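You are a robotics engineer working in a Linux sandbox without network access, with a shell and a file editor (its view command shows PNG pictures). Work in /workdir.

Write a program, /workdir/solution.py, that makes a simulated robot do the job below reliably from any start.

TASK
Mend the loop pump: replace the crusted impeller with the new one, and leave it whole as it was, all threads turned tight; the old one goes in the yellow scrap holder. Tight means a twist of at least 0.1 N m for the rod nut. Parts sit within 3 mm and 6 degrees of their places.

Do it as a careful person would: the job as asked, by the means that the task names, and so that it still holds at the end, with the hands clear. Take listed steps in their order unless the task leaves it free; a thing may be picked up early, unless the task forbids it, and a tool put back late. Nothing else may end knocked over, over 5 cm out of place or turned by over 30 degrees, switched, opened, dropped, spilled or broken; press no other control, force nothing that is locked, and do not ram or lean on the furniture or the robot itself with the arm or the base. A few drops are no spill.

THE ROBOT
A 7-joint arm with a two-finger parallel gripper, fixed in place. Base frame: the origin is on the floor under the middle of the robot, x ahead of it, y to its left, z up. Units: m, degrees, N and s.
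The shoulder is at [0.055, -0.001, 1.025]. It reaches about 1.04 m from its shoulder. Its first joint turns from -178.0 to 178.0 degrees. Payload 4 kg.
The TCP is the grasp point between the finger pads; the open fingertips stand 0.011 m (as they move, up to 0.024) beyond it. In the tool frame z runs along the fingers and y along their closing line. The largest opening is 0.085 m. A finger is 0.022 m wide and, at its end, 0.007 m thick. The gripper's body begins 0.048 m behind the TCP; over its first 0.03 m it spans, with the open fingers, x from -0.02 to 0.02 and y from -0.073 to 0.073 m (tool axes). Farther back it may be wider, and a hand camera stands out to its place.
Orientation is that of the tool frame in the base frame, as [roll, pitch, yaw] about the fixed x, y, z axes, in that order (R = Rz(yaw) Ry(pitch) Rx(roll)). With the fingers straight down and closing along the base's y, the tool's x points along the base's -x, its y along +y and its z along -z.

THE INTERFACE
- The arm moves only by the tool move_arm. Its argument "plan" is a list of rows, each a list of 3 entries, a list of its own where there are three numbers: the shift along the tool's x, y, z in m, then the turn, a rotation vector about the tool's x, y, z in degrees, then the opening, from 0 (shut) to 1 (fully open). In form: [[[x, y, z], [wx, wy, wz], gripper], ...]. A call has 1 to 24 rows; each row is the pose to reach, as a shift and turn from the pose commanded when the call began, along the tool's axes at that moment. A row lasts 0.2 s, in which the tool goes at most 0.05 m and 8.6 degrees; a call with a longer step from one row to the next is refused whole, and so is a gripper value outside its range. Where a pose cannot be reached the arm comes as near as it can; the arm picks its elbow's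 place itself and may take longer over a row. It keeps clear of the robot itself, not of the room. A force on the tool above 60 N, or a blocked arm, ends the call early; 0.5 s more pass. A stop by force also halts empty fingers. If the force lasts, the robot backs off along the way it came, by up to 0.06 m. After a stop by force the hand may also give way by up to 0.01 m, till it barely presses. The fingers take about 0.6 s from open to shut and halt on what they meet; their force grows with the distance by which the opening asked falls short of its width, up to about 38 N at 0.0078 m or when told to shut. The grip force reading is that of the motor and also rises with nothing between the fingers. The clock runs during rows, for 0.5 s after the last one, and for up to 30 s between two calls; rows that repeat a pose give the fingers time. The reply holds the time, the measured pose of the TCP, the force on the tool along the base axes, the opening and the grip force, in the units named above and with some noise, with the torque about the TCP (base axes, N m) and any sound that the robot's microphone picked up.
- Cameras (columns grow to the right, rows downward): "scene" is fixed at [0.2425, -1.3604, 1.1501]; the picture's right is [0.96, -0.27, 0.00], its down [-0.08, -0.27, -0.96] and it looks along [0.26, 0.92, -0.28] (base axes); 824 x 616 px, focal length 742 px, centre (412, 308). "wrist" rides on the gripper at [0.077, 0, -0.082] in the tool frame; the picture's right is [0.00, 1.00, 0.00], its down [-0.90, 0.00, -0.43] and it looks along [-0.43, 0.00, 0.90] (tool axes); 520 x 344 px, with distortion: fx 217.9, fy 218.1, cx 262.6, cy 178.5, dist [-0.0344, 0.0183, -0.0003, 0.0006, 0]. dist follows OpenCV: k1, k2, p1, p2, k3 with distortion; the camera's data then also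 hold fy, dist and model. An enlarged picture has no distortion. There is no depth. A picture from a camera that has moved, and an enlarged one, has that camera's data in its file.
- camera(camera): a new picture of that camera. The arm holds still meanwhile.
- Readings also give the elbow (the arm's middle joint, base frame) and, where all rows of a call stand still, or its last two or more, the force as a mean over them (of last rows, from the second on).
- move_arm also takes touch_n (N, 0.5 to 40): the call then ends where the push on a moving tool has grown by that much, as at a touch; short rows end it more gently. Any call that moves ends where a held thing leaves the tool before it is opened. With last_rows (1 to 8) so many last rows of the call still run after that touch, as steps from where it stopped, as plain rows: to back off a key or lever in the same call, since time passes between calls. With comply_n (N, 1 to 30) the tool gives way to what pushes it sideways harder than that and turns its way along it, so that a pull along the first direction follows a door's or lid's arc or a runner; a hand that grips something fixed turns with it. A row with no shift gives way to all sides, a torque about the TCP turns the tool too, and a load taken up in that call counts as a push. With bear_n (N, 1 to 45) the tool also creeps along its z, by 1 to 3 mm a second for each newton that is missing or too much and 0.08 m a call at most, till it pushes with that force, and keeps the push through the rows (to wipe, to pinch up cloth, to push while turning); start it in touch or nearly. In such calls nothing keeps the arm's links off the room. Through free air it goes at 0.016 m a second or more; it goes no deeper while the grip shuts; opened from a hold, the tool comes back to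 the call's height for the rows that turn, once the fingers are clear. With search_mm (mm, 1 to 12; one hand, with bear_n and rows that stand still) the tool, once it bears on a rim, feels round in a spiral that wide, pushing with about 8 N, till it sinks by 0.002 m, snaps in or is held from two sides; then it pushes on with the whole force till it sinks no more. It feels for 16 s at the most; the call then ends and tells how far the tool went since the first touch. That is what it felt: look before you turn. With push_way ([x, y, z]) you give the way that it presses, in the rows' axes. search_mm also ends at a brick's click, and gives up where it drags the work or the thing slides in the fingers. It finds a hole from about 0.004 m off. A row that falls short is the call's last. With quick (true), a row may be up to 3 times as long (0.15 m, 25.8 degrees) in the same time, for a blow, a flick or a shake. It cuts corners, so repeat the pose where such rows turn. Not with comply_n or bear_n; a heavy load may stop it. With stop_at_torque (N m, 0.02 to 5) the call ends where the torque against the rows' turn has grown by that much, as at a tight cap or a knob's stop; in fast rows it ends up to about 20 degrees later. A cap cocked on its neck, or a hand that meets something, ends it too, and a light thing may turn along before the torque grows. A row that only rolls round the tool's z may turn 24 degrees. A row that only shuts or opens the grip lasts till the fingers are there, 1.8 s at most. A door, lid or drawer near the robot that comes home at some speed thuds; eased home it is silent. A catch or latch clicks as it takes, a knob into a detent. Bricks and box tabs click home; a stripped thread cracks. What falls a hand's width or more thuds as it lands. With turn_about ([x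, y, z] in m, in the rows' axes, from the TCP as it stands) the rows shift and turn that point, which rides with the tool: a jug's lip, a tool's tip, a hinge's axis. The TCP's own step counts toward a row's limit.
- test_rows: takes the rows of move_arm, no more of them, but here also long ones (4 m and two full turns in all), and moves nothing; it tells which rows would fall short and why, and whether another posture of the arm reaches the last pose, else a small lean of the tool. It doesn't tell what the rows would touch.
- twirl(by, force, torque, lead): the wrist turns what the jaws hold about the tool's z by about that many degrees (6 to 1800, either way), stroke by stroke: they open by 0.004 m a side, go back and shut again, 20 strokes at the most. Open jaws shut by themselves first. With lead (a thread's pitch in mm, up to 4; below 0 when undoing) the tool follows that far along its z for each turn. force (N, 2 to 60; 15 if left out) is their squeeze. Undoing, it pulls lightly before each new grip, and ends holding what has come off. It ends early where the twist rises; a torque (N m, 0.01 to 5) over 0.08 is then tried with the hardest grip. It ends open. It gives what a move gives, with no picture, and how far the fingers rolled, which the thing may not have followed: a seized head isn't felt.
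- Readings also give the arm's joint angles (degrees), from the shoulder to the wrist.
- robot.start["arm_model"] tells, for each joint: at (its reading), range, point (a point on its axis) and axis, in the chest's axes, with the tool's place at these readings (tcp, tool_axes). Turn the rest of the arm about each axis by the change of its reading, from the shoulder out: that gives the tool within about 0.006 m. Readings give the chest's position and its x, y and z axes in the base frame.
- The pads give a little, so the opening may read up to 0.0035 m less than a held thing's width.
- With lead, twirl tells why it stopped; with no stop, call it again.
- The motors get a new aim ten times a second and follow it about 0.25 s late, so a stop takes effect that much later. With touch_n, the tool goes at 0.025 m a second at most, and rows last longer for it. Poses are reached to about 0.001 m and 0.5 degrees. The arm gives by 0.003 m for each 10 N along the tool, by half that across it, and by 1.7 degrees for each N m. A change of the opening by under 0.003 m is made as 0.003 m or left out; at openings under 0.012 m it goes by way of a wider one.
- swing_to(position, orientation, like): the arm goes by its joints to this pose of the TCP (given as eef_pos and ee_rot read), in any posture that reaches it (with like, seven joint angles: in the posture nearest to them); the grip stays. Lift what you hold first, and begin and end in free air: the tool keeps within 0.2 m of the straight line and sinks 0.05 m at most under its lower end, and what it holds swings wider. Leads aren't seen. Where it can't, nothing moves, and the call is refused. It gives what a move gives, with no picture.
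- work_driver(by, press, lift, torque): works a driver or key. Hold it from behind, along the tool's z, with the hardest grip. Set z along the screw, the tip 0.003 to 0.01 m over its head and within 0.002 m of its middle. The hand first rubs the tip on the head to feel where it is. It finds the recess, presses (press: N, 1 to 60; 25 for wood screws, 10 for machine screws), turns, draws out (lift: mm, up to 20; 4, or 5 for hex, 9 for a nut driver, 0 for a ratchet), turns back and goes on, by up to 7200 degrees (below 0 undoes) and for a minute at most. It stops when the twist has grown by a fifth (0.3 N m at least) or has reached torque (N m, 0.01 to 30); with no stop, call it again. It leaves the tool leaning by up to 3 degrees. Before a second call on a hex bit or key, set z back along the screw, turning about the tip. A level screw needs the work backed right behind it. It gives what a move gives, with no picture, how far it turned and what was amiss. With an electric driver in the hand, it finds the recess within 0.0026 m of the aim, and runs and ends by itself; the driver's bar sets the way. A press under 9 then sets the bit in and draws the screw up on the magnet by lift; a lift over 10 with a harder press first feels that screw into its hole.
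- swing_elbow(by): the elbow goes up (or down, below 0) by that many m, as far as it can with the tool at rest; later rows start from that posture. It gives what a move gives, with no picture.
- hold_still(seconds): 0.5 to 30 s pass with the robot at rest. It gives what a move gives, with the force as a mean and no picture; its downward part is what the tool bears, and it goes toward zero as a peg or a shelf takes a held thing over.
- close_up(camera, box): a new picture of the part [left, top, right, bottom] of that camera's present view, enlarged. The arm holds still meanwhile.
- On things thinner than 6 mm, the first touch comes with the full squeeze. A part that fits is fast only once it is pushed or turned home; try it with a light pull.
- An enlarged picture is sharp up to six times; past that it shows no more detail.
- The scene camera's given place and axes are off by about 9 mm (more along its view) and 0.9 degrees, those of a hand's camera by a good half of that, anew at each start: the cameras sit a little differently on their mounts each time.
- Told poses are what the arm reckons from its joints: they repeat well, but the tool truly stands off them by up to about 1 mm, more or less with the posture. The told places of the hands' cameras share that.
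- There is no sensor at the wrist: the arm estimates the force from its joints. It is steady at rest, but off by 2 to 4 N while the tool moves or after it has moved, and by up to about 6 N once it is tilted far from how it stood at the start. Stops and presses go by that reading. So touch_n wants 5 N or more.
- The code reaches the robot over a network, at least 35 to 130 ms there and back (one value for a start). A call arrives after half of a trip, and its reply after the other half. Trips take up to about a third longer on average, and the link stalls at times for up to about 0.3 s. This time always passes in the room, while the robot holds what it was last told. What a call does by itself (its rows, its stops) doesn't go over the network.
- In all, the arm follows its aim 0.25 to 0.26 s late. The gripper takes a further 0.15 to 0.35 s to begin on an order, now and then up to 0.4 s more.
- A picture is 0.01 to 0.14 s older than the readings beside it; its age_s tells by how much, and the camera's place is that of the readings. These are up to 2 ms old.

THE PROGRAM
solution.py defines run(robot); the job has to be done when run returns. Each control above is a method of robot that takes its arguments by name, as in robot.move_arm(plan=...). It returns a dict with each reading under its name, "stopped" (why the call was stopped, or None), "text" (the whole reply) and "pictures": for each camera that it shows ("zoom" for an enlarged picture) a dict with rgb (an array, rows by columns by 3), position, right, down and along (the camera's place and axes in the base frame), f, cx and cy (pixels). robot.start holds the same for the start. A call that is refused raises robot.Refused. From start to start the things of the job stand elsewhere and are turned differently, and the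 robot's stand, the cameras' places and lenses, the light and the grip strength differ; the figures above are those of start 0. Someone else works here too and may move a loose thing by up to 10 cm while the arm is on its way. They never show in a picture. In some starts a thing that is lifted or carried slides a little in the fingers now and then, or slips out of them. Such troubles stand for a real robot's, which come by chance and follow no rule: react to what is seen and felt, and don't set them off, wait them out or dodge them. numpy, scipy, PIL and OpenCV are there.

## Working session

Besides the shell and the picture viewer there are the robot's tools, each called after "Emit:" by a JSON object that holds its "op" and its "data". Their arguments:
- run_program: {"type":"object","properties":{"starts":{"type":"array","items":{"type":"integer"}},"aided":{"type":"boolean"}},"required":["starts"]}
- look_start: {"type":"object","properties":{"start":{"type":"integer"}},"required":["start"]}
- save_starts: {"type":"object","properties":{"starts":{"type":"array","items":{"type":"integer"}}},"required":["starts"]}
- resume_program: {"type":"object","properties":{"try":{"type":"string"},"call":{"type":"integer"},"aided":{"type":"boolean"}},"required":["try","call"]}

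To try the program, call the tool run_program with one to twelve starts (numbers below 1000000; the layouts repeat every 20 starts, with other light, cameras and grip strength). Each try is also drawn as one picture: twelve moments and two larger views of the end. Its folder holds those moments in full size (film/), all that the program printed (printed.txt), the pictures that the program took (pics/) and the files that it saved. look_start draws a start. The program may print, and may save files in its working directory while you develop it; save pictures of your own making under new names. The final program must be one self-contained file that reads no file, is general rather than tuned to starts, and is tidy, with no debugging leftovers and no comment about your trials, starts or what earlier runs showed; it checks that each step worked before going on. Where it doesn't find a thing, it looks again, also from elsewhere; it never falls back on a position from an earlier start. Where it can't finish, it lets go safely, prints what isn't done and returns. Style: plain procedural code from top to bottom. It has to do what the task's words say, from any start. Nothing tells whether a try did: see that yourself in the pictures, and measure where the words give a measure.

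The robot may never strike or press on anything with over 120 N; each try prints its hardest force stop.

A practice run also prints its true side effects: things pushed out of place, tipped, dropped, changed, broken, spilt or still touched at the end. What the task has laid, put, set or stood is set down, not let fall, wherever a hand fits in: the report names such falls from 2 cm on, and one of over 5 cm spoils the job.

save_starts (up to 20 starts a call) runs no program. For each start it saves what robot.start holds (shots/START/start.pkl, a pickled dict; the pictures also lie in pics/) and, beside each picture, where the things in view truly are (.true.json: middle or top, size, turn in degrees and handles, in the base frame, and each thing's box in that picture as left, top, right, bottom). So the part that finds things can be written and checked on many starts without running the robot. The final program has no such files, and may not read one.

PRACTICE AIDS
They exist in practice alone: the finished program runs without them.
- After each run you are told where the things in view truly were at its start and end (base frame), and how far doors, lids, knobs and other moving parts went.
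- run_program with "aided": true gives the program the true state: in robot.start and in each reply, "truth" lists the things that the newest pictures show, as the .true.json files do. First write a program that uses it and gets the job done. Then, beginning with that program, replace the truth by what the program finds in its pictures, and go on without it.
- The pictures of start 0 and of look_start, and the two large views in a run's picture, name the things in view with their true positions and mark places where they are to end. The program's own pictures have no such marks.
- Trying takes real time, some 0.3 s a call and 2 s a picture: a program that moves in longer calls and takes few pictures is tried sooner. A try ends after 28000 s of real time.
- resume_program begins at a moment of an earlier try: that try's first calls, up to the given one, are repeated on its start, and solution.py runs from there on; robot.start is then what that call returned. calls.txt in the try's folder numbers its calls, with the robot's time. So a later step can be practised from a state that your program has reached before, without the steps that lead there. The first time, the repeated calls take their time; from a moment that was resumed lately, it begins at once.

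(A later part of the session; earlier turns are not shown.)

```bash
cd /workdir; ls; ls dev src runs; wc -l src/*.py solution.py; cat src/a.py src/b.py
```

```text
__pycache__
dev
pics
runs
shots
solution.py
src
start0
dev:
build.sh
cal.pkl
cal2.pkl
e1.py
e2.py
e3.py
e4.py
e5.py
ed.py
l.sh
lg.sh
lib0.py
lib1.py
mk.sh
mos.py
off.py
ov.py
rec.py
t1.py
t2.py
t3.py
t4.py
t5.py
t6.py
t7.py
v0.py
x1.py
x2.py

runs:
002_start1
003_start0
004_start0
005_start0
005_start1
005_start2
005_start3
006_start0
006_start1
007_start1
007_start15
007_start7
008_start1
009_start1
010_start14
010_start7
010_start9
011_start14
011_start7
011_start9
012_start9

src:
a.py
b.py
c.py
d.py
e.py
   149 src/a.py
   245 src/b.py
   140 src/c.py
   242 src/d.py
   423 src/e.py
  1271 solution.py
  2470 total
"""Replace the crusted impeller of the loop pump and put the pump together again.

Poses are 4 x 4 frames in the base frame; a part's frame has its origin in the middle of its foot.
Lengths are in m and angles in degrees, save in the tables of shapes, which are in mm.
"""
import itertools
import math
from types import SimpleNamespace

import cv2
import numpy as np
from scipy.spatial.transform import Rotation

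MM = 0.001
UP = np.array([0.0, 0.0, 1.0])
BENCH_HEIGHT = 0.74
SHOULDER = np.array([0.06, 0.0, 1.025])
WRIST_REACH = 0.718
WRIST_TO_TCP = 0.309
FULL_GAP = 0.085
PITCH = 0.8 * MM
ROD_CIRCLE = 0.04
ROD_TIP = 0.166

arm = SimpleNamespace()
eye = SimpleNamespace()
bench = SimpleNamespace()
pump = SimpleNamespace()


class Stuck(Exception):
    """The job cannot go on."""


class Lost(Exception):
    """The part that was being handled is not in the fingers."""


# ---------------------------------------------------------------------------------------------- geometry

def wrap(angle, period=360.0):
    return (angle + period / 2) % period - period / 2


def heading(angle):
    return np.array([math.cos(math.radians(angle)), math.sin(math.radians(angle)), 0.0])


def azimuth(point):
    return math.degrees(math.atan2(point[1] - SHOULDER[1], point[0] - SHOULDER[0]))


def apart(a, b):
    """Distance between two points as seen from above."""
    return math.hypot(a[0] - b[0], a[1] - b[1])


def frame(shift=(0, 0, 0), turn=(0, 0, 0)):
    pose = np.eye(4)
    pose[:3, :3] = Rotation.from_rotvec(np.array(turn, float), degrees=True).as_matrix()
    pose[:3, 3] = shift
    return pose


def upright(point, yaw=0.0):
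    return frame(point, yaw * UP)


def origin(pose):
    return pose[:3, 3].copy()


def turn_of(pose):
    return Rotation.from_matrix(pose[:3, :3]).as_rotvec(degrees=True)


def tilt_of(pose):
    return math.degrees(math.acos(np.clip(pose[2, 2], -1, 1)))


def yaw_of(pose):
    return math.degrees(math.atan2(pose[1, 0], pose[0, 0]))


def inverse(pose):
    return np.linalg.inv(pose)


def carried(pose, points):
    return np.asarray(points, float) @ pose[:3, :3].T + pose[:3, 3]


def raised(pose, by):
    return frame(by * UP) @ pose


def pointing(point, yaw, lean=(0.0, 0.0)):
    """The tool's frame with the fingers down, then leaned about its own x and y."""
    return upright(point, yaw) @ frame(turn=(180, 0, 0)) @ frame(turn=(lean[0], lean[1], 0))


def yaw_and_lean(tool):
    _, _, z, w = Rotation.from_matrix((frame(turn=(180, 0, 0)) @ tool)[:3, :3]).as_quat()
    yaw = wrap(-2 * math.degrees(math.atan2(z, w)))
    return yaw, turn_of(inverse(pointing((0, 0, 0), yaw)) @ tool)[:2]


# ---------------------------------------------------------------------------------------------- shapes

def shape(rings=(), walls=(), bars=(), opaque=True):
    """Edges of a part: rings (r, z, x, y), round walls (r, z0, z1, x, y) and straight bars (from, to)."""
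    points, tangents = [], []
    for r, z, x, y in ((*ring, 0, 0)[:4] for ring in rings):
        a = np.linspace(0, 2 * np.pi, int(np.clip(4 * r, 14, 72)), endpoint=False)
        points.append(np.stack([x + r * np.cos(a), y + r * np.sin(a), z + 0 * a], 1))
        tangents.append(np.stack([-np.sin(a), np.cos(a), 0 * a], 1))
    for a, b in np.array(bars, float):
        points.append(np.linspace(a, b, 20))
        tangents.append(np.tile((b - a) / np.linalg.norm(b - a), (20, 1)))
    walls = np.array([(*wall, 0, 0)[:5] for wall in walls], float).reshape(-1, 5) * MM
    return SimpleNamespace(points=np.concatenate(points) * MM, tangents=np.concatenate(tangents), walls=walls,
                           solids=walls if opaque else walls[:0])


def joined(*placed):
    """One shape out of several (shape, shift) pairs."""
    def moved(walls, shift):
        return walls + [0, shift[2], shift[2], shift[0], shift[1]]
    return SimpleNamespace(points=np.concatenate([s.points + shift for s, shift in placed]),
                           tangents=np.concatenate([s.tangents for s, _ in placed]),
                           walls=np.concatenate([moved(s.walls, shift) for s, shift in placed]),
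                           solids=np.concatenate([moved(s.solids, shift) for s, shift in placed]))


RODS = [tuple(ROD_CIRCLE / MM * heading(120 * k)[:2]) for k in range(3)]
CORNERS = [(1, 1), (-1, 1), (-1, -1), (1, -1)]
BODY = shape(rings=[(46, 52), (44, 54), (34, 60.5)] + [(3.5, 9, 50.8 * x, 50.8 * y) for x, y in CORNERS]
             + [(2, 166, *rod) for rod in RODS],
             walls=[(46, 8, 52), (34, 54, 55)] + [(2, 54, 166, *rod) for rod in RODS],
             bars=[((59.5 * x, 57 * y, 8), (59.5 * x, -57 * y, 8)) for x, y in CORNERS[:2]]
             + [((57 * x, 59.5 * y, 8), (-57 * x, 59.5 * y, 8)) for x, y in CORNERS[1:3]])
FLOOR = shape(rings=[(23.6, 55), (27.6, 55.5)])
IMPELLER = shape(rings=[(20, 0), (20, 3), (6.9, 20), (2.45, 20)], walls=[(20, 0, 3), (7, 9, 20)])
COVER = shape(rings=[(29, 0), (29, 26), (22, 33), (5.8, 33)], walls=[(29, 0, 26), (23.4, 26, 31.5)])
TUBE = shape(rings=[(28, 70), (24, 70)], walls=[(28, 0, 70)], opaque=False)
TOP = shape(rings=[(29, 13), (28, 14), (8, 25), (9, 24)] + [(r, 14, *rod) for rod in RODS for r in (8.5, 2.8)],
            walls=[(29, 6, 13), (9, 14, 24)] + [(8.5, 6, 14, *rod) for rod in RODS])
NUT = shape(rings=[(9.6, 16), (3.2, 16), (10, 5.5)], walls=[(10, 5.5, 15.6)])


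# ---------------------------------------------------------------------------------------------- pictures

def camera_frame(picture):
    u, _, vt = np.linalg.svd(np.array([picture['right'], picture['down'], picture['along']], float).T)
    pose = frame(picture['position'])
    pose[:3, :3] = u @ vt
    return pose


def shot_of(picture):
    """A picture with its camera's data and a mask of what is free to be looked at."""
    rgb = np.ascontiguousarray(picture['rgb'], np.uint8)
    shot = SimpleNamespace(told=camera_frame(picture), f=picture['f'], centre=np.array([picture['cx'], picture['cy']]),
                           rgb=rgb, smooth=cv2.GaussianBlur(rgb.astype(np.float32), (0, 0), 0.8),
                           free=np.zeros(rgb.shape[:2], np.uint8))
    shot.free[4:-4, 4:-4] = 1
    return shot


def hand_shot(picture):
    """A picture from the hand camera, placed by the tool's own reading so that seeing and moving agree."""
    shot = shot_of(picture)
    shot.tool = shot.told @ inverse(eye.mount)
    shot.tool[:3, 3] = origin(arm.tool)
    shot.told = shot.tool @ eye.mount
    blank_fingers(shot, arm.gap)
    return shot


def viewpoint(shot):
    return shot.told @ eye.fix


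def pixels(shot, points):
    """Where points, given in the camera's frame, lie in the picture."""
    return shot.centre + shot.f * points[..., :2] / np.maximum(points[..., 2:], MM)


def pixels_of(shot, points):
    return pixels(shot, carried(inverse(viewpoint(shot)), points))


def on_level(shot, pixel, z):
    """The point at height z that a pixel shows."""
    view = viewpoint(shot)
    ray = view[:3, :3] @ np.append((np.asarray(pixel) - shot.centre) / shot.f, 1)
    return origin(view) + ray * (z - view[2, 3]) / min(ray[2], -0.05)


def sample(image, places):
    flat = places.reshape(len(places), -1, 2).astype(np.float32)
    values = cv2.remap(image, flat[..., 0], flat[..., 1], cv2.INTER_LINEAR)
    return values.reshape(places.shape[:-1] + image.shape[2:])


def blank(shot, points):
    hull = cv2.convexHull(np.clip(pixels_of(shot, points), -9000, 9000).astype(np.int32))
    cv2.fillConvexPoly(shot.free, hull, 0)


def finger_tip(gap):
    """How far the fingertips stand beyond the TCP at this opening."""
    return math.sqrt(0.0571 ** 2 - (gap / 2 - 0.005) ** 2) - 0.0325


def blank_fingers(shot, gap):
    tip, inner = finger_tip(gap), gap / 2
    for side in (-1, 1):
        for xs, ys, zs in (((-0.011, 0.011), (inner, inner + 0.009), (tip - MM, tip - 0.04)),
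                           ((-0.012, 0.012), (inner + 0.006, inner + 0.016), (tip - 0.018, tip - 0.05)),
                           ((-0.018, 0.018), (inner + 0.003, inner + 0.035), (tip - 0.04, -0.06))):
            blank(shot, carried(shot.tool, [(x, side * y, z) for x, y, z in itertools.product(xs, ys, zs)]))


def blank_part(shot, form, pose):
    for r, z0, z1, x, y in form.walls:
        rim = [(x, y, z) + (r + MM) * heading(a) for a in range(0, 360, 15) for z in (z0, z1)]
        blank(shot, carried(pose, rim))


def colour_mask(rgb, hues, least_saturation):
    hsv = cv2.cvtColor(cv2.GaussianBlur(rgb, (0, 0), 1.0), cv2.COLOR_RGB2HSV)
    return cv2.inRange(hsv, (hues[0], least_saturation, 25), (hues[1], 255, 255))


def patches(shot, mask, z):
    """Middle, sides, turn and filled share of every patch of a mask, taken to lie at height z."""
    found = []
    for contour in cv2.findContours(mask, cv2.RETR_EXTERNAL, cv2.CHAIN_APPROX_SIMPLE)[0]:
        if cv2.contourArea(contour) > 60:
            outline = np.array([on_level(shot, pixel, z)[:2] / MM for pixel in contour[:, 0]], np.float32)
            middle, sides, yaw = cv2.minAreaRect(outline)
            found.append(SimpleNamespace(middle=np.append(np.array(middle) * MM, z), sides=np.array(sides) * MM, yaw=yaw,
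                                         fill=cv2.contourArea(outline) / max(sides[0] * sides[1], 1)))
    return found


# ---------------------------------------------------------------------------------------------- matching shapes to pictures

def hidden(lens, points, solids):
    """Which points lie behind one of the solid cylinders, seen from the lens."""
    ray = lens - points
    length = np.linalg.norm(ray, axis=1)
    ray = ray / length[:, None]
    rise = np.where(abs(ray[:, 2]) < 1e-6, 1e-6, ray[:, 2])
    flat = np.maximum((ray[:, :2] ** 2).sum(1), 1e-9)
    behind = np.zeros(len(points), bool)
    for r, z0, z1, x, y in solids:
        offset = points[:, :2] - (x, y)
        middle = -(offset * ray[:, :2]).sum(1) / flat
        half = middle ** 2 - ((offset ** 2).sum(1) - (r - 0.3 * MM) ** 2) / flat
        root = np.sqrt(np.maximum(half, 0))
        levels = np.sort([(z0 + 0.1 * MM - points[:, 2]) / rise, (z1 - 0.1 * MM - points[:, 2]) / rise], axis=0)
        enter = np.maximum(np.maximum(middle - root, levels[0]), 0)
        behind |= (half > 0) & (enter < np.minimum(np.minimum(middle + root, levels[1]), length))
    return behind


def outline(shot, form, relative):
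    """The edge points of a shape that face the camera, with their pixels and normals in the picture."""
    lens = origin(inverse(relative))
    points, tangents = [form.points], [form.tangents]
    for r, z0, z1, x, y in form.walls:
        distance = apart(lens, (x, y))
        if distance > 1.3 * r:
            towards = math.degrees(math.atan2(lens[1] - y, lens[0] - x))
            levels = np.arange(z0 + MM, z1, max(1.5 * MM, (z1 - z0) / 14))[:, None]
            for side in (-1, 1):
                points.append((x, y, 0) + r * heading(towards + side * math.degrees(math.acos(r / distance))) + levels * UP)
                tangents.append(np.tile(UP, (len(levels), 1)))
    points, tangents = np.concatenate(points), np.concatenate(tangents)
    shown = ~hidden(lens, points, form.solids)
    points, tangents = points[shown], tangents[shown]
    places = pixels(shot, carried(relative, points))
    along = pixels(shot, carried(relative, points + 0.1 * MM * tangents)) - places
    along /= np.maximum(np.linalg.norm(along, axis=1, keepdims=True), 1e-9)
    return points, places, along[:, ::-1] * (1, -1)


def edge_field(shot, blur):
    """For each pixel the doubled angle of its edge, scaled by how clear that edge is, and whether it is free."""
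    image = cv2.GaussianBlur(shot.smooth, (0, 0), 0.5 * blur)
    gx, gy = (cv2.Sobel(image, -1, *order) / 8 for order in ((1, 0), (0, 1)))
    xx, yy, xy = (cv2.GaussianBlur((a * b).sum(2), (0, 0), 0.7 * blur) for a, b in ((gx, gx), (gy, gy), (gx, gy)))
    weight = shot.free / (xx + yy + (5.0 / blur) ** 2)
    return np.dstack([(xx - yy) * weight, 2 * xy * weight, shot.free]).astype(np.float32)


def agreement(field, places, normals):
    """How well edges run along an outline, from about 0 by chance to 1, for several layings of it."""
    values = sample(field, places)
    along = values[..., 0] * (normals[:, 0] ** 2 - normals[:, 1] ** 2) + values[..., 1] * 2 * normals[:, 0] * normals[:, 1]
    return along.sum(1) / np.maximum(values[..., 2].sum(1), 0.5 * len(normals))


def likeness(shot, form, pose):
    _, places, normals = outline(shot, form, inverse(viewpoint(shot)) @ pose)
    return float(agreement(edge_field(shot, 1.2), places[None], normals)[0])


def search(shot, form, poses, radius):
    """The best laying of a shape at any of these poses, shifted sideways by up to radius."""
    to_camera = inverse(viewpoint(shot))
    scale = shot.f / (to_camera @ poses[0])[2, 3]
    step = max(1.5 / scale, radius / 45 * len(poses) ** 0.25)
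    field = edge_field(shot, max(1.2, step * scale))
    grid = np.arange(-math.floor(radius / step), math.floor(radius / step) + 1) * step
    shifts = np.array([(x, y, 0) for x in grid for y in grid if math.hypot(x, y) <= radius])
    best = (-1.0, poses[0])
    for pose in poses:
        points, _, normals = outline(shot, form, to_camera @ pose)
        places = pixels(shot, carried(to_camera @ pose, points)[None] + (shifts @ to_camera[:3, :3].T)[:, None])
        scores = agreement(field, places, normals)
        if scores.max() > best[0]:
            best = (scores.max(), frame(shifts[scores.argmax()]) @ pose)
    return best[1]


def edge_marks(shot, form, pose, reach):
    """For each point of the outline, the edge that the picture shows within reach pixels of it."""
    points, places, normals = outline(shot, form, inverse(viewpoint(shot)) @ pose)
    steps = np.arange(-reach - 1, reach + 1.01, 0.5)
    across = places[:, None] + steps[:, None] * normals[:, None]
    profile = sum(sample(shot.smooth, across + k * normals[:, None, ::-1] * (1, -1)) for k in (-1, 0, 1)) / 3
    slope = np.linalg.norm(profile[:, 2:] - profile[:, :-2], axis=2)
    peaks = (slope[:, 1:-1] >= slope[:, :-2]) & (slope[:, 1:-1] > slope[:, 2:])
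    merit = np.sqrt(slope[:, 1:-1]) * peaks * np.exp(-(steps[2:-2] / reach) ** 2)
    best, rows = merit.argmax(1) + 1, np.arange(len(points))
    before, peak, after = (slope[rows, best + k] for k in (-1, 0, 1))
    offset = steps[1:-1][best] + 0.5 * np.clip(0.5 * (before - after) / np.minimum(before - 2 * peak + after, -1e-6), -0.5, 0.5)
    weights = np.clip(peak / 12, 0, 1) ** 2 * (merit.max(1) > 0) * sample(shot.free, across).all(1)
    return SimpleNamespace(shot=shot, points=points, places=places + offset[:, None] * normals, normals=normals, weights=weights)


def adjust(marks, relative, values, spread):
    """Robust least squares for the values, each expected near 0 within 1, that lay the outlines on their marks.

    relative(values, i) is the shape's pose in the camera's frame of the i-th picture.
    """
    def misfit(v):
        return np.concatenate([((pixels(m.shot, carried(relative(v, i), m.points)) - m.places) * m.normals).sum(1)
                               for i, m in enumerate(marks)])
    weights = np.concatenate([m.weights * min(2.0, 300 / max(m.weights.sum(), 1)) for m in marks])
    unit = np.eye(len(values))
    for _ in range(4):
        errors = misfit(values)
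        slopes = np.stack([(misfit(values + 0.01 * row) - errors) / 0.01 for row in unit], 1)
        weighted = slopes * (weights / (1 + (errors / spread) ** 2))[:, None]
        values = values - np.linalg.solve(weighted.T @ slopes + unit, weighted.T @ errors + values)
    return values


def refine(shot, form, pose, slack, level=None):
    """The pose that fits the picture best. slack: how far each shift (mm) and turn may be off, in the shape's axes.

    With level, the edges near that height of the shape count most.
    """
    def varied(v):
        return pose @ frame(v[:3] * slack[:3] * MM, v[3:] * slack[3:])
    to_camera, values = inverse(viewpoint(shot)), np.zeros(6)
    for reach in (6, 4, 3, 2, 2):
        marks = edge_marks(shot, form, varied(values), reach)
        if level is not None:
            marks.weights /= 1 + ((marks.points[:, 2] - level) / 0.04) ** 2
        values = adjust([marks], lambda v, _: to_camera @ varied(v), values, 0.3 * reach)
    return varied(values)


def solve_camera(views, form, guess):
    """Correct the hand camera's mounting from views of the pump, each a picture with the pose that fits it."""
    marks = [edge_marks(shot, form, pose, 2) for shot, pose in views]

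    def unpack(v):
        return frame(v[:3] * 6 * MM, v[3:6] * 0.7), guess @ frame(v[6:9] * (0.02, 0.02, 0.001), v[9] * 5 * UP)

    def relative(v, i):
        fix, pose = unpack(v)
        return inverse(views[i][0].told @ fix) @ frame(v[10 + 6 * i:13 + 6 * i] * 0.2 * MM) @ pose @ frame(
            0.16 * UP, v[13 + 6 * i:16 + 6 * i] * 0.1) @ frame(-0.16 * UP)
    values = np.zeros(10 + 6 * len(views))
    for spread in (30, 3, 0.6):
        values = adjust(marks, relative, values, spread)
    eye.fix, pump.pose = unpack(values)
```

```bash
cd /workdir; cat src/c.py src/d.py
```

```text
# ---------------------------------------------------------------------------------------------- moving the arm

def note(reply):
    arm.tool = frame(reply['eef_pos'])
    arm.tool[:3, :3] = Rotation.from_euler('xyz', reply['ee_rot'], degrees=True).as_matrix()
    arm.force, arm.twist = np.array(reply['force']), reply['moment'][2]
    arm.gap, arm.wrist, arm.settled = reply['finger_gap'], reply['joint angles'][6], False


def start_from(reply):
    note(reply)
    arm.aim, arm.arrivals = arm.tool, 0


def send(rows, gap=None, free=True, **options):
    """Run rows (shift, turn) from the commanded pose and tell whether the tool got to the last one.

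    The commanded pose is not told: arm.aim follows it, helped by each arrival in free air.
    """
    arm.opening = arm.opening if gap is None else gap
    reply = arm.robot.move_arm(plan=[[[float(v) for v in shift], [float(v) for v in turn], arm.opening / FULL_GAP]
                                     for shift, turn in rows], **options)
    note(reply)
    arm.aim = arm.aim @ frame(*rows[-1])
    miss = inverse(arm.aim) @ arm.tool
    arrived = not reply['stopped'] and np.linalg.norm(origin(miss)) < 0.008
    if not arrived:
        start_from(reply)
    elif free:
        arm.arrivals += 1
        trust = max(1 / arm.arrivals, 0.1)
        arm.aim = arm.aim @ frame(trust * origin(miss), trust * turn_of(miss))
    if arm.held and ('left the tool' in str(reply['stopped']) or arm.gap < 0.5 * arm.held.width):
        raise Lost
    return arrived


def follow(poses, **options):
    for first in range(0, len(poses), 20):
        rows = [inverse(arm.aim) @ pose for pose in poses[first:first + 20]]
        if not send([(origin(row), turn_of(row)) for row in rows], **options):
            return False
    return True


def jaws(gap):
    follow([arm.aim], gap=gap, free=False)


def nudge(up):
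    follow([raised(arm.aim, up)], free=False)


def wrist_angle(yaw, point):
    return wrap(yaw - azimuth(point))


def winding():
    """How far the hand is turned from pointing away from the robot, counted the way that the wrist is wound."""
    return arm.wrist + wrap(wrist_angle(yaw_and_lean(arm.aim)[0], origin(arm.aim)) - arm.wrist)


def in_reach(tool, spare=0.0):
    return np.linalg.norm(carried(tool, (0, 0, -WRIST_TO_TCP)) - SHOULDER) < WRIST_REACH - spare


def leaned_into_reach(tool):
    """The same pose, with the fingers leaned outward as far as the arm needs to get there."""
    point = origin(tool)
    for lean in np.arange(0, 50, 0.5):
        leaned = frame(point, lean * heading(azimuth(point) - 90)) @ frame(-point) @ tool
        if in_reach(leaned):
            break
    return leaned


def go(goal, step=0.04, **options):
    """Move straight to a pose, rolling the way that keeps the wrist within its range."""
    here, there = origin(arm.aim), origin(goal)
    yaw, goal_yaw = yaw_and_lean(arm.aim)[0], yaw_and_lean(goal)[0]
    tilt, goal_tilt = (turn_of(pose @ inverse(pointing(here, angle))) for pose, angle in ((arm.aim, yaw), (goal, goal_yaw)))
    turn = wrap(goal_yaw - yaw)
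    if abs(turn) > 10 or apart(here, there) > 0.06:
        turn = wrist_angle(goal_yaw, there) - winding() + azimuth(there) - azimuth(here)
    least = max(1, math.ceil(np.linalg.norm(there - here) / step), math.ceil(abs(turn) / 8.2))
    for count in range(least, least + 30):
        path = [leaned_into_reach(frame(here + s * (there - here), tilt + s * (goal_tilt - tilt))
                                  @ pointing((0, 0, 0), yaw + s * turn)) for s in np.arange(1, count + 1) / count]
        if all(np.linalg.norm(turn_of(inverse(a) @ b)) < 8.3 for a, b in zip([arm.aim] + path, path)):
            break
    return follow(path, **options)


def feel(goal, force=6, step=0.004):
    """Move slowly to a pose and tell whether something was met on the way."""
    return not go(goal, step, free=False, touch_n=force)


def roll(by, **options):
    """Turn the hand about its own axis, anticlockwise as seen from above."""
    count = math.ceil(abs(by) / 13.4)
    return send([((0, 0, 0), -by * s * UP) for s in np.arange(1, count + 1) / count], **options)


def travel(goal, gap=None):
    """Move to a pose over the top of everything on the bench."""
    hanging = 0.035 if arm.held is None else max(0.03, np.linalg.norm(origin(arm.held.grip))) + 0.012
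    clear = bench.z + 0.175 + hanging
    legs = [(raised(goal, max(0.0, clear - goal[2, 3])), gap)]
    if arm.aim[2, 3] < clear - 0.004:
        legs.insert(0, (raised(arm.aim, clear - arm.aim[2, 3]), None))
    if goal[2, 3] < clear:
        legs.append((goal, gap))
    for pose, opening in legs:
        if not go(pose, gap=opening):
            raise Stuck('the arm was held up on its way')


def viewing(point, yaw, distance, lean=(0.0, 0.0)):
    """The tool pose that has a point in the middle of the hand camera's picture."""
    tool = pointing((0, 0, 0), yaw, lean)
    return frame(point - carried(tool @ eye.mount, (0, 0, distance))) @ tool


def snap(points=None, margin=0.008):
    """An enlarged picture from the hand camera that takes in the points, or its whole view."""
    if not arm.settled:
        note(arm.robot.hold_still(seconds=0.5))
        arm.settled = True
    size, box = eye.size, [0, 0, *eye.size]
    if points is not None:
        seen = carried(inverse(arm.tool @ eye.mount @ eye.fix), points)
        places = np.clip(pixels(eye, seen), 0, size)
        half = np.ptp(places, axis=0) / 2 + margin * eye.f / max(seen[:, 2].min(), 0.05)
        half = size * np.clip((half / size).max(), 1 / 11, 0.5)
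        middle = np.clip((places.min(0) + places.max(0)) / 2, half, size - half)
        box = [*(middle - half), *(middle + half)]
    return hand_shot(arm.robot.close_up(camera='wrist', box=[int(round(v)) for v in box])['pictures']['zoom'])


# ---------------------------------------------------------------------------------------------- the parts

def new_part(name, form, seat, **sizes):
    """seat: its foot in the pump's frame; width: across the jaws; grip_z: the TCP over its foot; entry: how far it slides on."""
    part = SimpleNamespace(name=name, form=form, seat=np.array(seat, float) * MM, on_pump=True, pose=None, grip=None,
                           grip_yaw=None, strokes=0, keyed=form is TOP)
    vars(part).update({key: size * MM for key, size in sizes.items()})
    return part


def list_parts():
    impeller = dict(radius=20, height=20, width=14, opening=27, grip_z=34.5, ahead=4, entry=14)
    pump.old = new_part('crusted impeller', IMPELLER, (0, 0, 55), **impeller)
    pump.new = new_part('new impeller', IMPELLER, (0, 0, 55), **impeller)
    pump.cover = new_part('pump cover', COVER, (0, 0, 55),
                          radius=29, height=33, width=58, opening=68, grip_z=35, ahead=4, entry=6)
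    pump.tube = new_part('reservoir tube', TUBE, (0, 0, 81),
                         radius=28, height=70, width=56, opening=68, grip_z=70, ahead=2, entry=7)
    pump.top = new_part('reservoir top', TOP, (0, 0, 145),
                        radius=49, height=25, width=18, opening=31, grip_z=40, ahead=0, entry=15)
    pump.nuts = [new_part('rod nut', NUT, (*rod, 159), radius=10, height=16, width=20, opening=31, grip_z=27, ahead=0, entry=7)
                 for rod in RODS]
    pump.parts = [pump.old, pump.new, pump.cover, pump.tube, pump.top, *pump.nuts]
    pump.new.on_pump = False


def pump_shape():
    placed = [(BODY, np.zeros(3))] + [(part.form, part.seat) for part in pump.parts if part.on_pump]
    return joined(*placed, *([] if pump.cover.on_pump else [(FLOOR, np.zeros(3))]))


def seat_of(part):
    return pump.pose @ frame(part.seat)


def turned(pose, angles):
    return [pose @ frame(turn=angle * UP) for angle in angles]


def fit_standing(shot, form, poses, radius, keyed=False, level=None):
    """Pose and likeness of a shape that stands upright near one of the poses."""
    pose = refine(shot, form, search(shot, form, poses, radius), np.array([3, 3, 0, 0, 0, 3 * keyed]), level)
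    return pose, likeness(shot, form, pose)


def around(point, radius):
    return np.array([point + radius * heading(angle) for angle in range(0, 360, 45)])


# ---------------------------------------------------------------------------------------------- the survey

GREEN, BLUE, YELLOW = (55, 90), (97, 122), (15, 34)


def mat_in(shot):
    """The largest green patch within reach, or None."""
    green = [patch for patch in patches(shot, colour_mask(shot.rgb, GREEN, 60) * shot.free, bench.z)
             if apart(patch.middle, SHOULDER) < 0.95 and patch.sides.min() > 0.15]
    return max(green, key=lambda patch: patch.sides.prod() * patch.fill, default=None)


def find_pump(shot):
    """Try the pump's shape on each blue patch of its top's size."""
    best = (None, 0.5)
    for patch in patches(shot, colour_mask(shot.rgb, BLUE, 90), bench.z + 0.159):
        if 0.04 < patch.sides.min() and patch.sides.max() < 0.11 and apart(patch.middle, SHOULDER) < 0.8:
            close = snap(around(patch.middle, 0.06), 0.02)
            top, score = fit_standing(close, joined((TOP, np.zeros(3)), *[(NUT, nut.seat - 0.145 * UP) for nut in pump.nuts]),
                                      turned(upright(patch.middle - 0.014 * UP), range(0, 120, 5)), 0.015, True)
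            log('  pump?', patch.middle.round(3), patch.sides.round(3), round(score, 2))
            if score > best[1]:
                best = (raised(top, -0.145), score)
    return best[0]


def find_spare(shot):
    """Try the impeller's shape on each blue patch of the tray's size."""
    best = (None, 0.5)
    for patch in patches(shot, colour_mask(shot.rgb, BLUE, 60), bench.z + 0.01):
        if 0.08 < patch.sides.min() and patch.sides.max() < 0.15 and patch.fill > 0.7 and apart(patch.middle, SHOULDER) < 1.05:
            found = fit_standing(snap(around(patch.middle, 0.065)), IMPELLER, [upright(patch.middle - 0.006 * UP)], 0.055)
            log('  spare?', patch.middle.round(3), patch.sides.round(3), round(found[1], 2))
            best = max(best, found, key=lambda pair: pair[1])
    return best[0]


def find_holder(shot):
    """The middle of the yellow patch that is a rectangle of the holder's size."""
    yellow = [patch for patch in patches(shot, colour_mask(shot.rgb, YELLOW, 110), bench.z + 0.02)
              if 0.07 < patch.sides.min() and patch.sides.max() < 0.115 and patch.fill > 0.85 and apart(patch.middle, SHOULDER) < 0.9]
    return max(yellow, key=lambda patch: patch.fill).middle if yellow else None


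def map_bench(shot):
    """Note where the mat is bare, where cloth lies and where the leaflet rises behind the mat."""
    cell = 0.005
    grid = np.stack(np.meshgrid(np.arange(0.1, 1.0, cell), np.arange(-1.0, 1.0, cell), [bench.z], indexing='ij'), -1)[:, :, 0]
    places = pixels_of(shot, grid)
    green = (sample(colour_mask(shot.rgb, GREEN, 50), places) > 127).astype(np.uint8)
    _, labels, stats, _ = cv2.connectedComponentsWithStats(cv2.morphologyEx(green, cv2.MORPH_CLOSE, np.ones((3, 3))))
    mat = (labels == 1 + stats[1:, cv2.CC_STAT_AREA].argmax()).astype(np.uint8)
    room = cv2.distanceTransform(mat, cv2.DIST_L2, 5) * cell
    bench.spots = np.dstack([grid, room])[::3, ::3][room[::3, ::3] > 0.02]
    hull = cv2.convexHull(grid[mat > 0][:, :2].astype(np.float32))[:, 0].astype(float)
    bench.middle = np.append((hull.min(0) + hull.max(0)) / 2, bench.z)
    sides = [(a, b) for a, b in zip(hull, np.roll(hull, 1, axis=0)) if min(a[0], b[0]) > bench.middle[0]]
    a, b = max(sides, key=lambda side: abs(side[0][1] - side[1][1]))
    bench.back = np.polyfit([a[1], b[1]], [a[0], b[0]], 1)
    yellow = sample(colour_mask(shot.rgb, YELLOW, 110), pixels_of(shot, grid + 0.03 * UP)) > 127
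    bench.cloth = [(x, y, 0.015, 0.06) for x, y, _ in grid[::4, ::4][yellow[::4, ::4] & (mat[::4, ::4] == 0)]
                   if apart((x, y), pump.pose[:2, 3]) > 0.16]
    log('  bench', bench.middle.round(3), bench.back.round(3), len(bench.spots), len(bench.cloth))


def survey():
    """Find the pump, the new impeller and the scrap holder, from more places if need be. Gives the pictures to measure in."""
    mat = mat_in(shot_of(arm.robot.start['pictures']['scene']))
    middle = mat.middle if mat else 0.6 * heading(azimuth(origin(arm.tool)) / 2) + bench.z * UP
    first = leaned_into_reach(viewing(middle - (0.06, 0, 0), 0, 0.5, (0, 25)))
    toward = azimuth(origin(first))
    start_from(arm.robot.swing_to(position=origin(first).tolist(), like=[toward, 30, 0, 60, 0, 86, -toward],
                                  orientation=Rotation.from_matrix(first[:3, :3]).as_euler('xyz', degrees=True).tolist()))
    overview = holder_view = pump.pose = None
    for shift in ((0, 0), (0, 0.15), (0, -0.15), (-0.1, 0), (0.05, 0.3), (-0.05, -0.3), (0, 0.6)):
        if any(shift):
            go(frame((*shift, 0)) @ first)
        shot = snap()
        if overview is None and mat_in(shot):
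            overview = shot
        if holder_view is None and find_holder(shot) is not None:
            holder_view = shot
        if pump.pose is None:
            pump.pose = find_pump(shot)
        if pump.new.pose is None:
            pump.new.pose = find_spare(shot)
        if not any(found is None for found in (overview, holder_view, pump.pose, pump.new.pose)):
            return overview, holder_view
    raise Stuck('the mat, the pump, the new impeller and the scrap holder were not all found')


def calibrate():
    """Look at the pump from all round, to learn how the hand camera truly sits and where the pump stands."""
    form, views, toward = pump_shape(), [], azimuth(origin(pump.pose))
    for roll, distance, lean in ((0, 0.24, 12), (155, 0.17, 0), (95, 0.17, 0), (45, 0.17, 20), (0, 0.17, 0),
                                 (-45, 0.17, -12), (-95, 0.17, 0), (-155, 0.17, 0)):
        middle = carried(pump.pose, 0.17 * UP)
        travel(viewing(middle, toward + roll, distance, (0, lean)))
        shot = snap(around(middle, 0.05), 0.012 if views else 0.03)
        if views:
            guesses = [raised(pump.pose, views[0][1][2, 3] - bench.z + dz * MM) for dz in (-3, 0, 3)]
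        else:
            guesses = [raised(pose, dz * MM) for pose in turned(pump.pose, (0, 120, 240)) for dz in range(-16, 17, 4)]
        pose = search(shot, form, guesses, 0.02)
        pose = refine(shot, form, pose, np.array([5, 5, 5, 1, 1, 2]), 0.16)
        log('  view', show(pose), round(likeness(shot, form, pose), 2))
        if likeness(shot, form, pose) > 0.6:
            pump.pose = pump.pose if views else upright((*pose[:2, 3], bench.z), yaw_of(pose))
            views.append((shot, pose))
    if len(views) < 7:
        return False
    solve_camera(views, form, pump.pose)
    bench.z = pump.pose[2, 3]
    log('  calibrated', show(eye.fix), turn_of(eye.fix).round(2), show(pump.pose))
    log('     ', [tuple((origin(inverse(pump.pose) @ refine(s, form, pump.pose, np.array([2, 2, 0, 0, 0, 2.]), 0.16))[:2]*1e3).round(2).tolist()) for s, _ in views])
    return True


# ---------------------------------------------------------------------------------------------- room for the hand

def hand_balls(gap):
    """The hand as balls (x, y, z, radius) in the tool's frame."""
    tip, inner = finger_tip(gap), gap / 2
    balls = [(0, 0, z, 0.046) for z in (-0.1, -0.14, -0.18, -0.22, -0.26, -0.3)] + [(0.072, 0, -0.1, 0.028), (0, 0, -0.07, 0.03)]
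    for side in (-1, 1):
        balls += [(0, side * (inner + 0.002), tip - 0.012, 0.011), (0, side * (inner + 0.008), tip - 0.032, 0.015),
                  (0, side * (inner + 0.02), -0.035, 0.02), (0, side * 0.05, -0.065, 0.024), (0.072, side * 0.03, -0.1, 0.028)]
    return np.array(balls)


def obstacles(but):
    """What stands on the bench, as upright cylinders (x, y, radius, height)."""
    standing = [(*pump.pose[:2, 3], radius, height) for radius, height in ((0.085, 0.012), (0.075, 0.045), (0.052, 0.176))]
    standing += [(*part.pose[:2, 3], part.radius, part.height) for part in pump.parts
                 if part is not but and not part.on_pump and part.pose is not None]
    return np.array(standing + bench.cloth)


def clearance(tool, part, standing):
    """The least room between the hand, on its way down to a pose, and what stands there or the leaflet."""
    balls = hand_balls(part.opening)
    middles, radii = carried(tool, balls[:, :3]), balls[:, 3]
    heights = middles[:, 2] - bench.z
    beside = np.linalg.norm(middles[:, None, :2] - standing[:, :2], axis=2) - standing[:, 2]
    room = np.hypot(np.maximum(beside, 0), np.maximum(heights[:, None] - standing[:, 3], 0)).min(1)
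    behind = np.polyval(bench.back, middles[:, 1]) + 0.3 * heights - middles[:, 0]
    return (np.minimum(room, np.where(heights < 0.3, behind, 1)) - radii).min()


def gripping(part, point, yaw, lean=0.0):
    """The tool pose that grips a part standing at a point. A leaning hand grips with the low corner of its pads."""
    tip, share = finger_tip(part.width), min(lean / 30, 1)
    pinch = (part.ahead * (1 - share) - 0.008 * share, 0, tip)
    height = part.grip_z - tip + (0.011 - 0.008 * share) * math.sin(math.radians(lean))
    return pointing(point + height * UP, yaw, (0, lean)) @ frame(np.negative(pinch))


def choose_grip(part):
    """Yaw and lean with which the hand gets at a part on the bench: upright if it can be."""
    point, standing = origin(part.pose), obstacles(part)
    toward = azimuth(point)
    usual = toward if part.grip_yaw is None else part.grip_yaw
    ways = [(usual + turn, 0) for turn in sorted(range(-180, 180, 15), key=abs) if abs(wrist_angle(usual + turn, point)) < 150]
    ways += [(toward + turn, lean) for lean in range(10, 60, 3) for turn in (0, -12, 12, -24, 24)]
    ways = [(clearance(gripping(part, point, *way), part, standing), way) for way in ways
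            if in_reach(gripping(part, point, *way), 0.004)]
    if not ways:
        raise Stuck(f'the {part.name} is out of reach')
    return max(ways, key=lambda pair: min(pair[0], 0.008))[1]


def choose_spot(part):
    """The pose in which to set the held part down on the mat: near by, with room round it and for the hand."""
    standing, now = obstacles(part), arm.aim @ part.grip
    loose = standing[:len(standing) - len(bench.cloth)]
    options = []
    for x, y, _, room in bench.spots:
        spacing = (np.linalg.norm(loose[:, :2] - (x, y), axis=1) - loose[:, 2]).min() - part.radius
        if room > part.radius + 0.012 and spacing > 0.02 and 0.33 < apart((x, y), SHOULDER) < 0.67:
            cost = apart((x, y), origin(now)) + 6 * max(0, 0.04 - spacing) + 2 * max(0, part.radius + 0.05 - room)
            options.append((cost, x, y))
    for _, x, y in sorted(options):
        point = np.array([x, y, bench.z])
        for turn in sorted(range(-180, 180, 20), key=abs):
            pose = upright(point, yaw_of(now) + turn)
            tool = pose @ inverse(part.grip)
            yaw, lean = yaw_and_lean(tool)
            if abs(wrist_angle(yaw, point)) < (130 if np.linalg.norm(lean) < 15 else 45) and in_reach(tool, 0.01) \
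                    and clearance(tool, part, standing) > 0.015:
                return pose
    raise Stuck(f'there is no room on the mat for the {part.name}')
```

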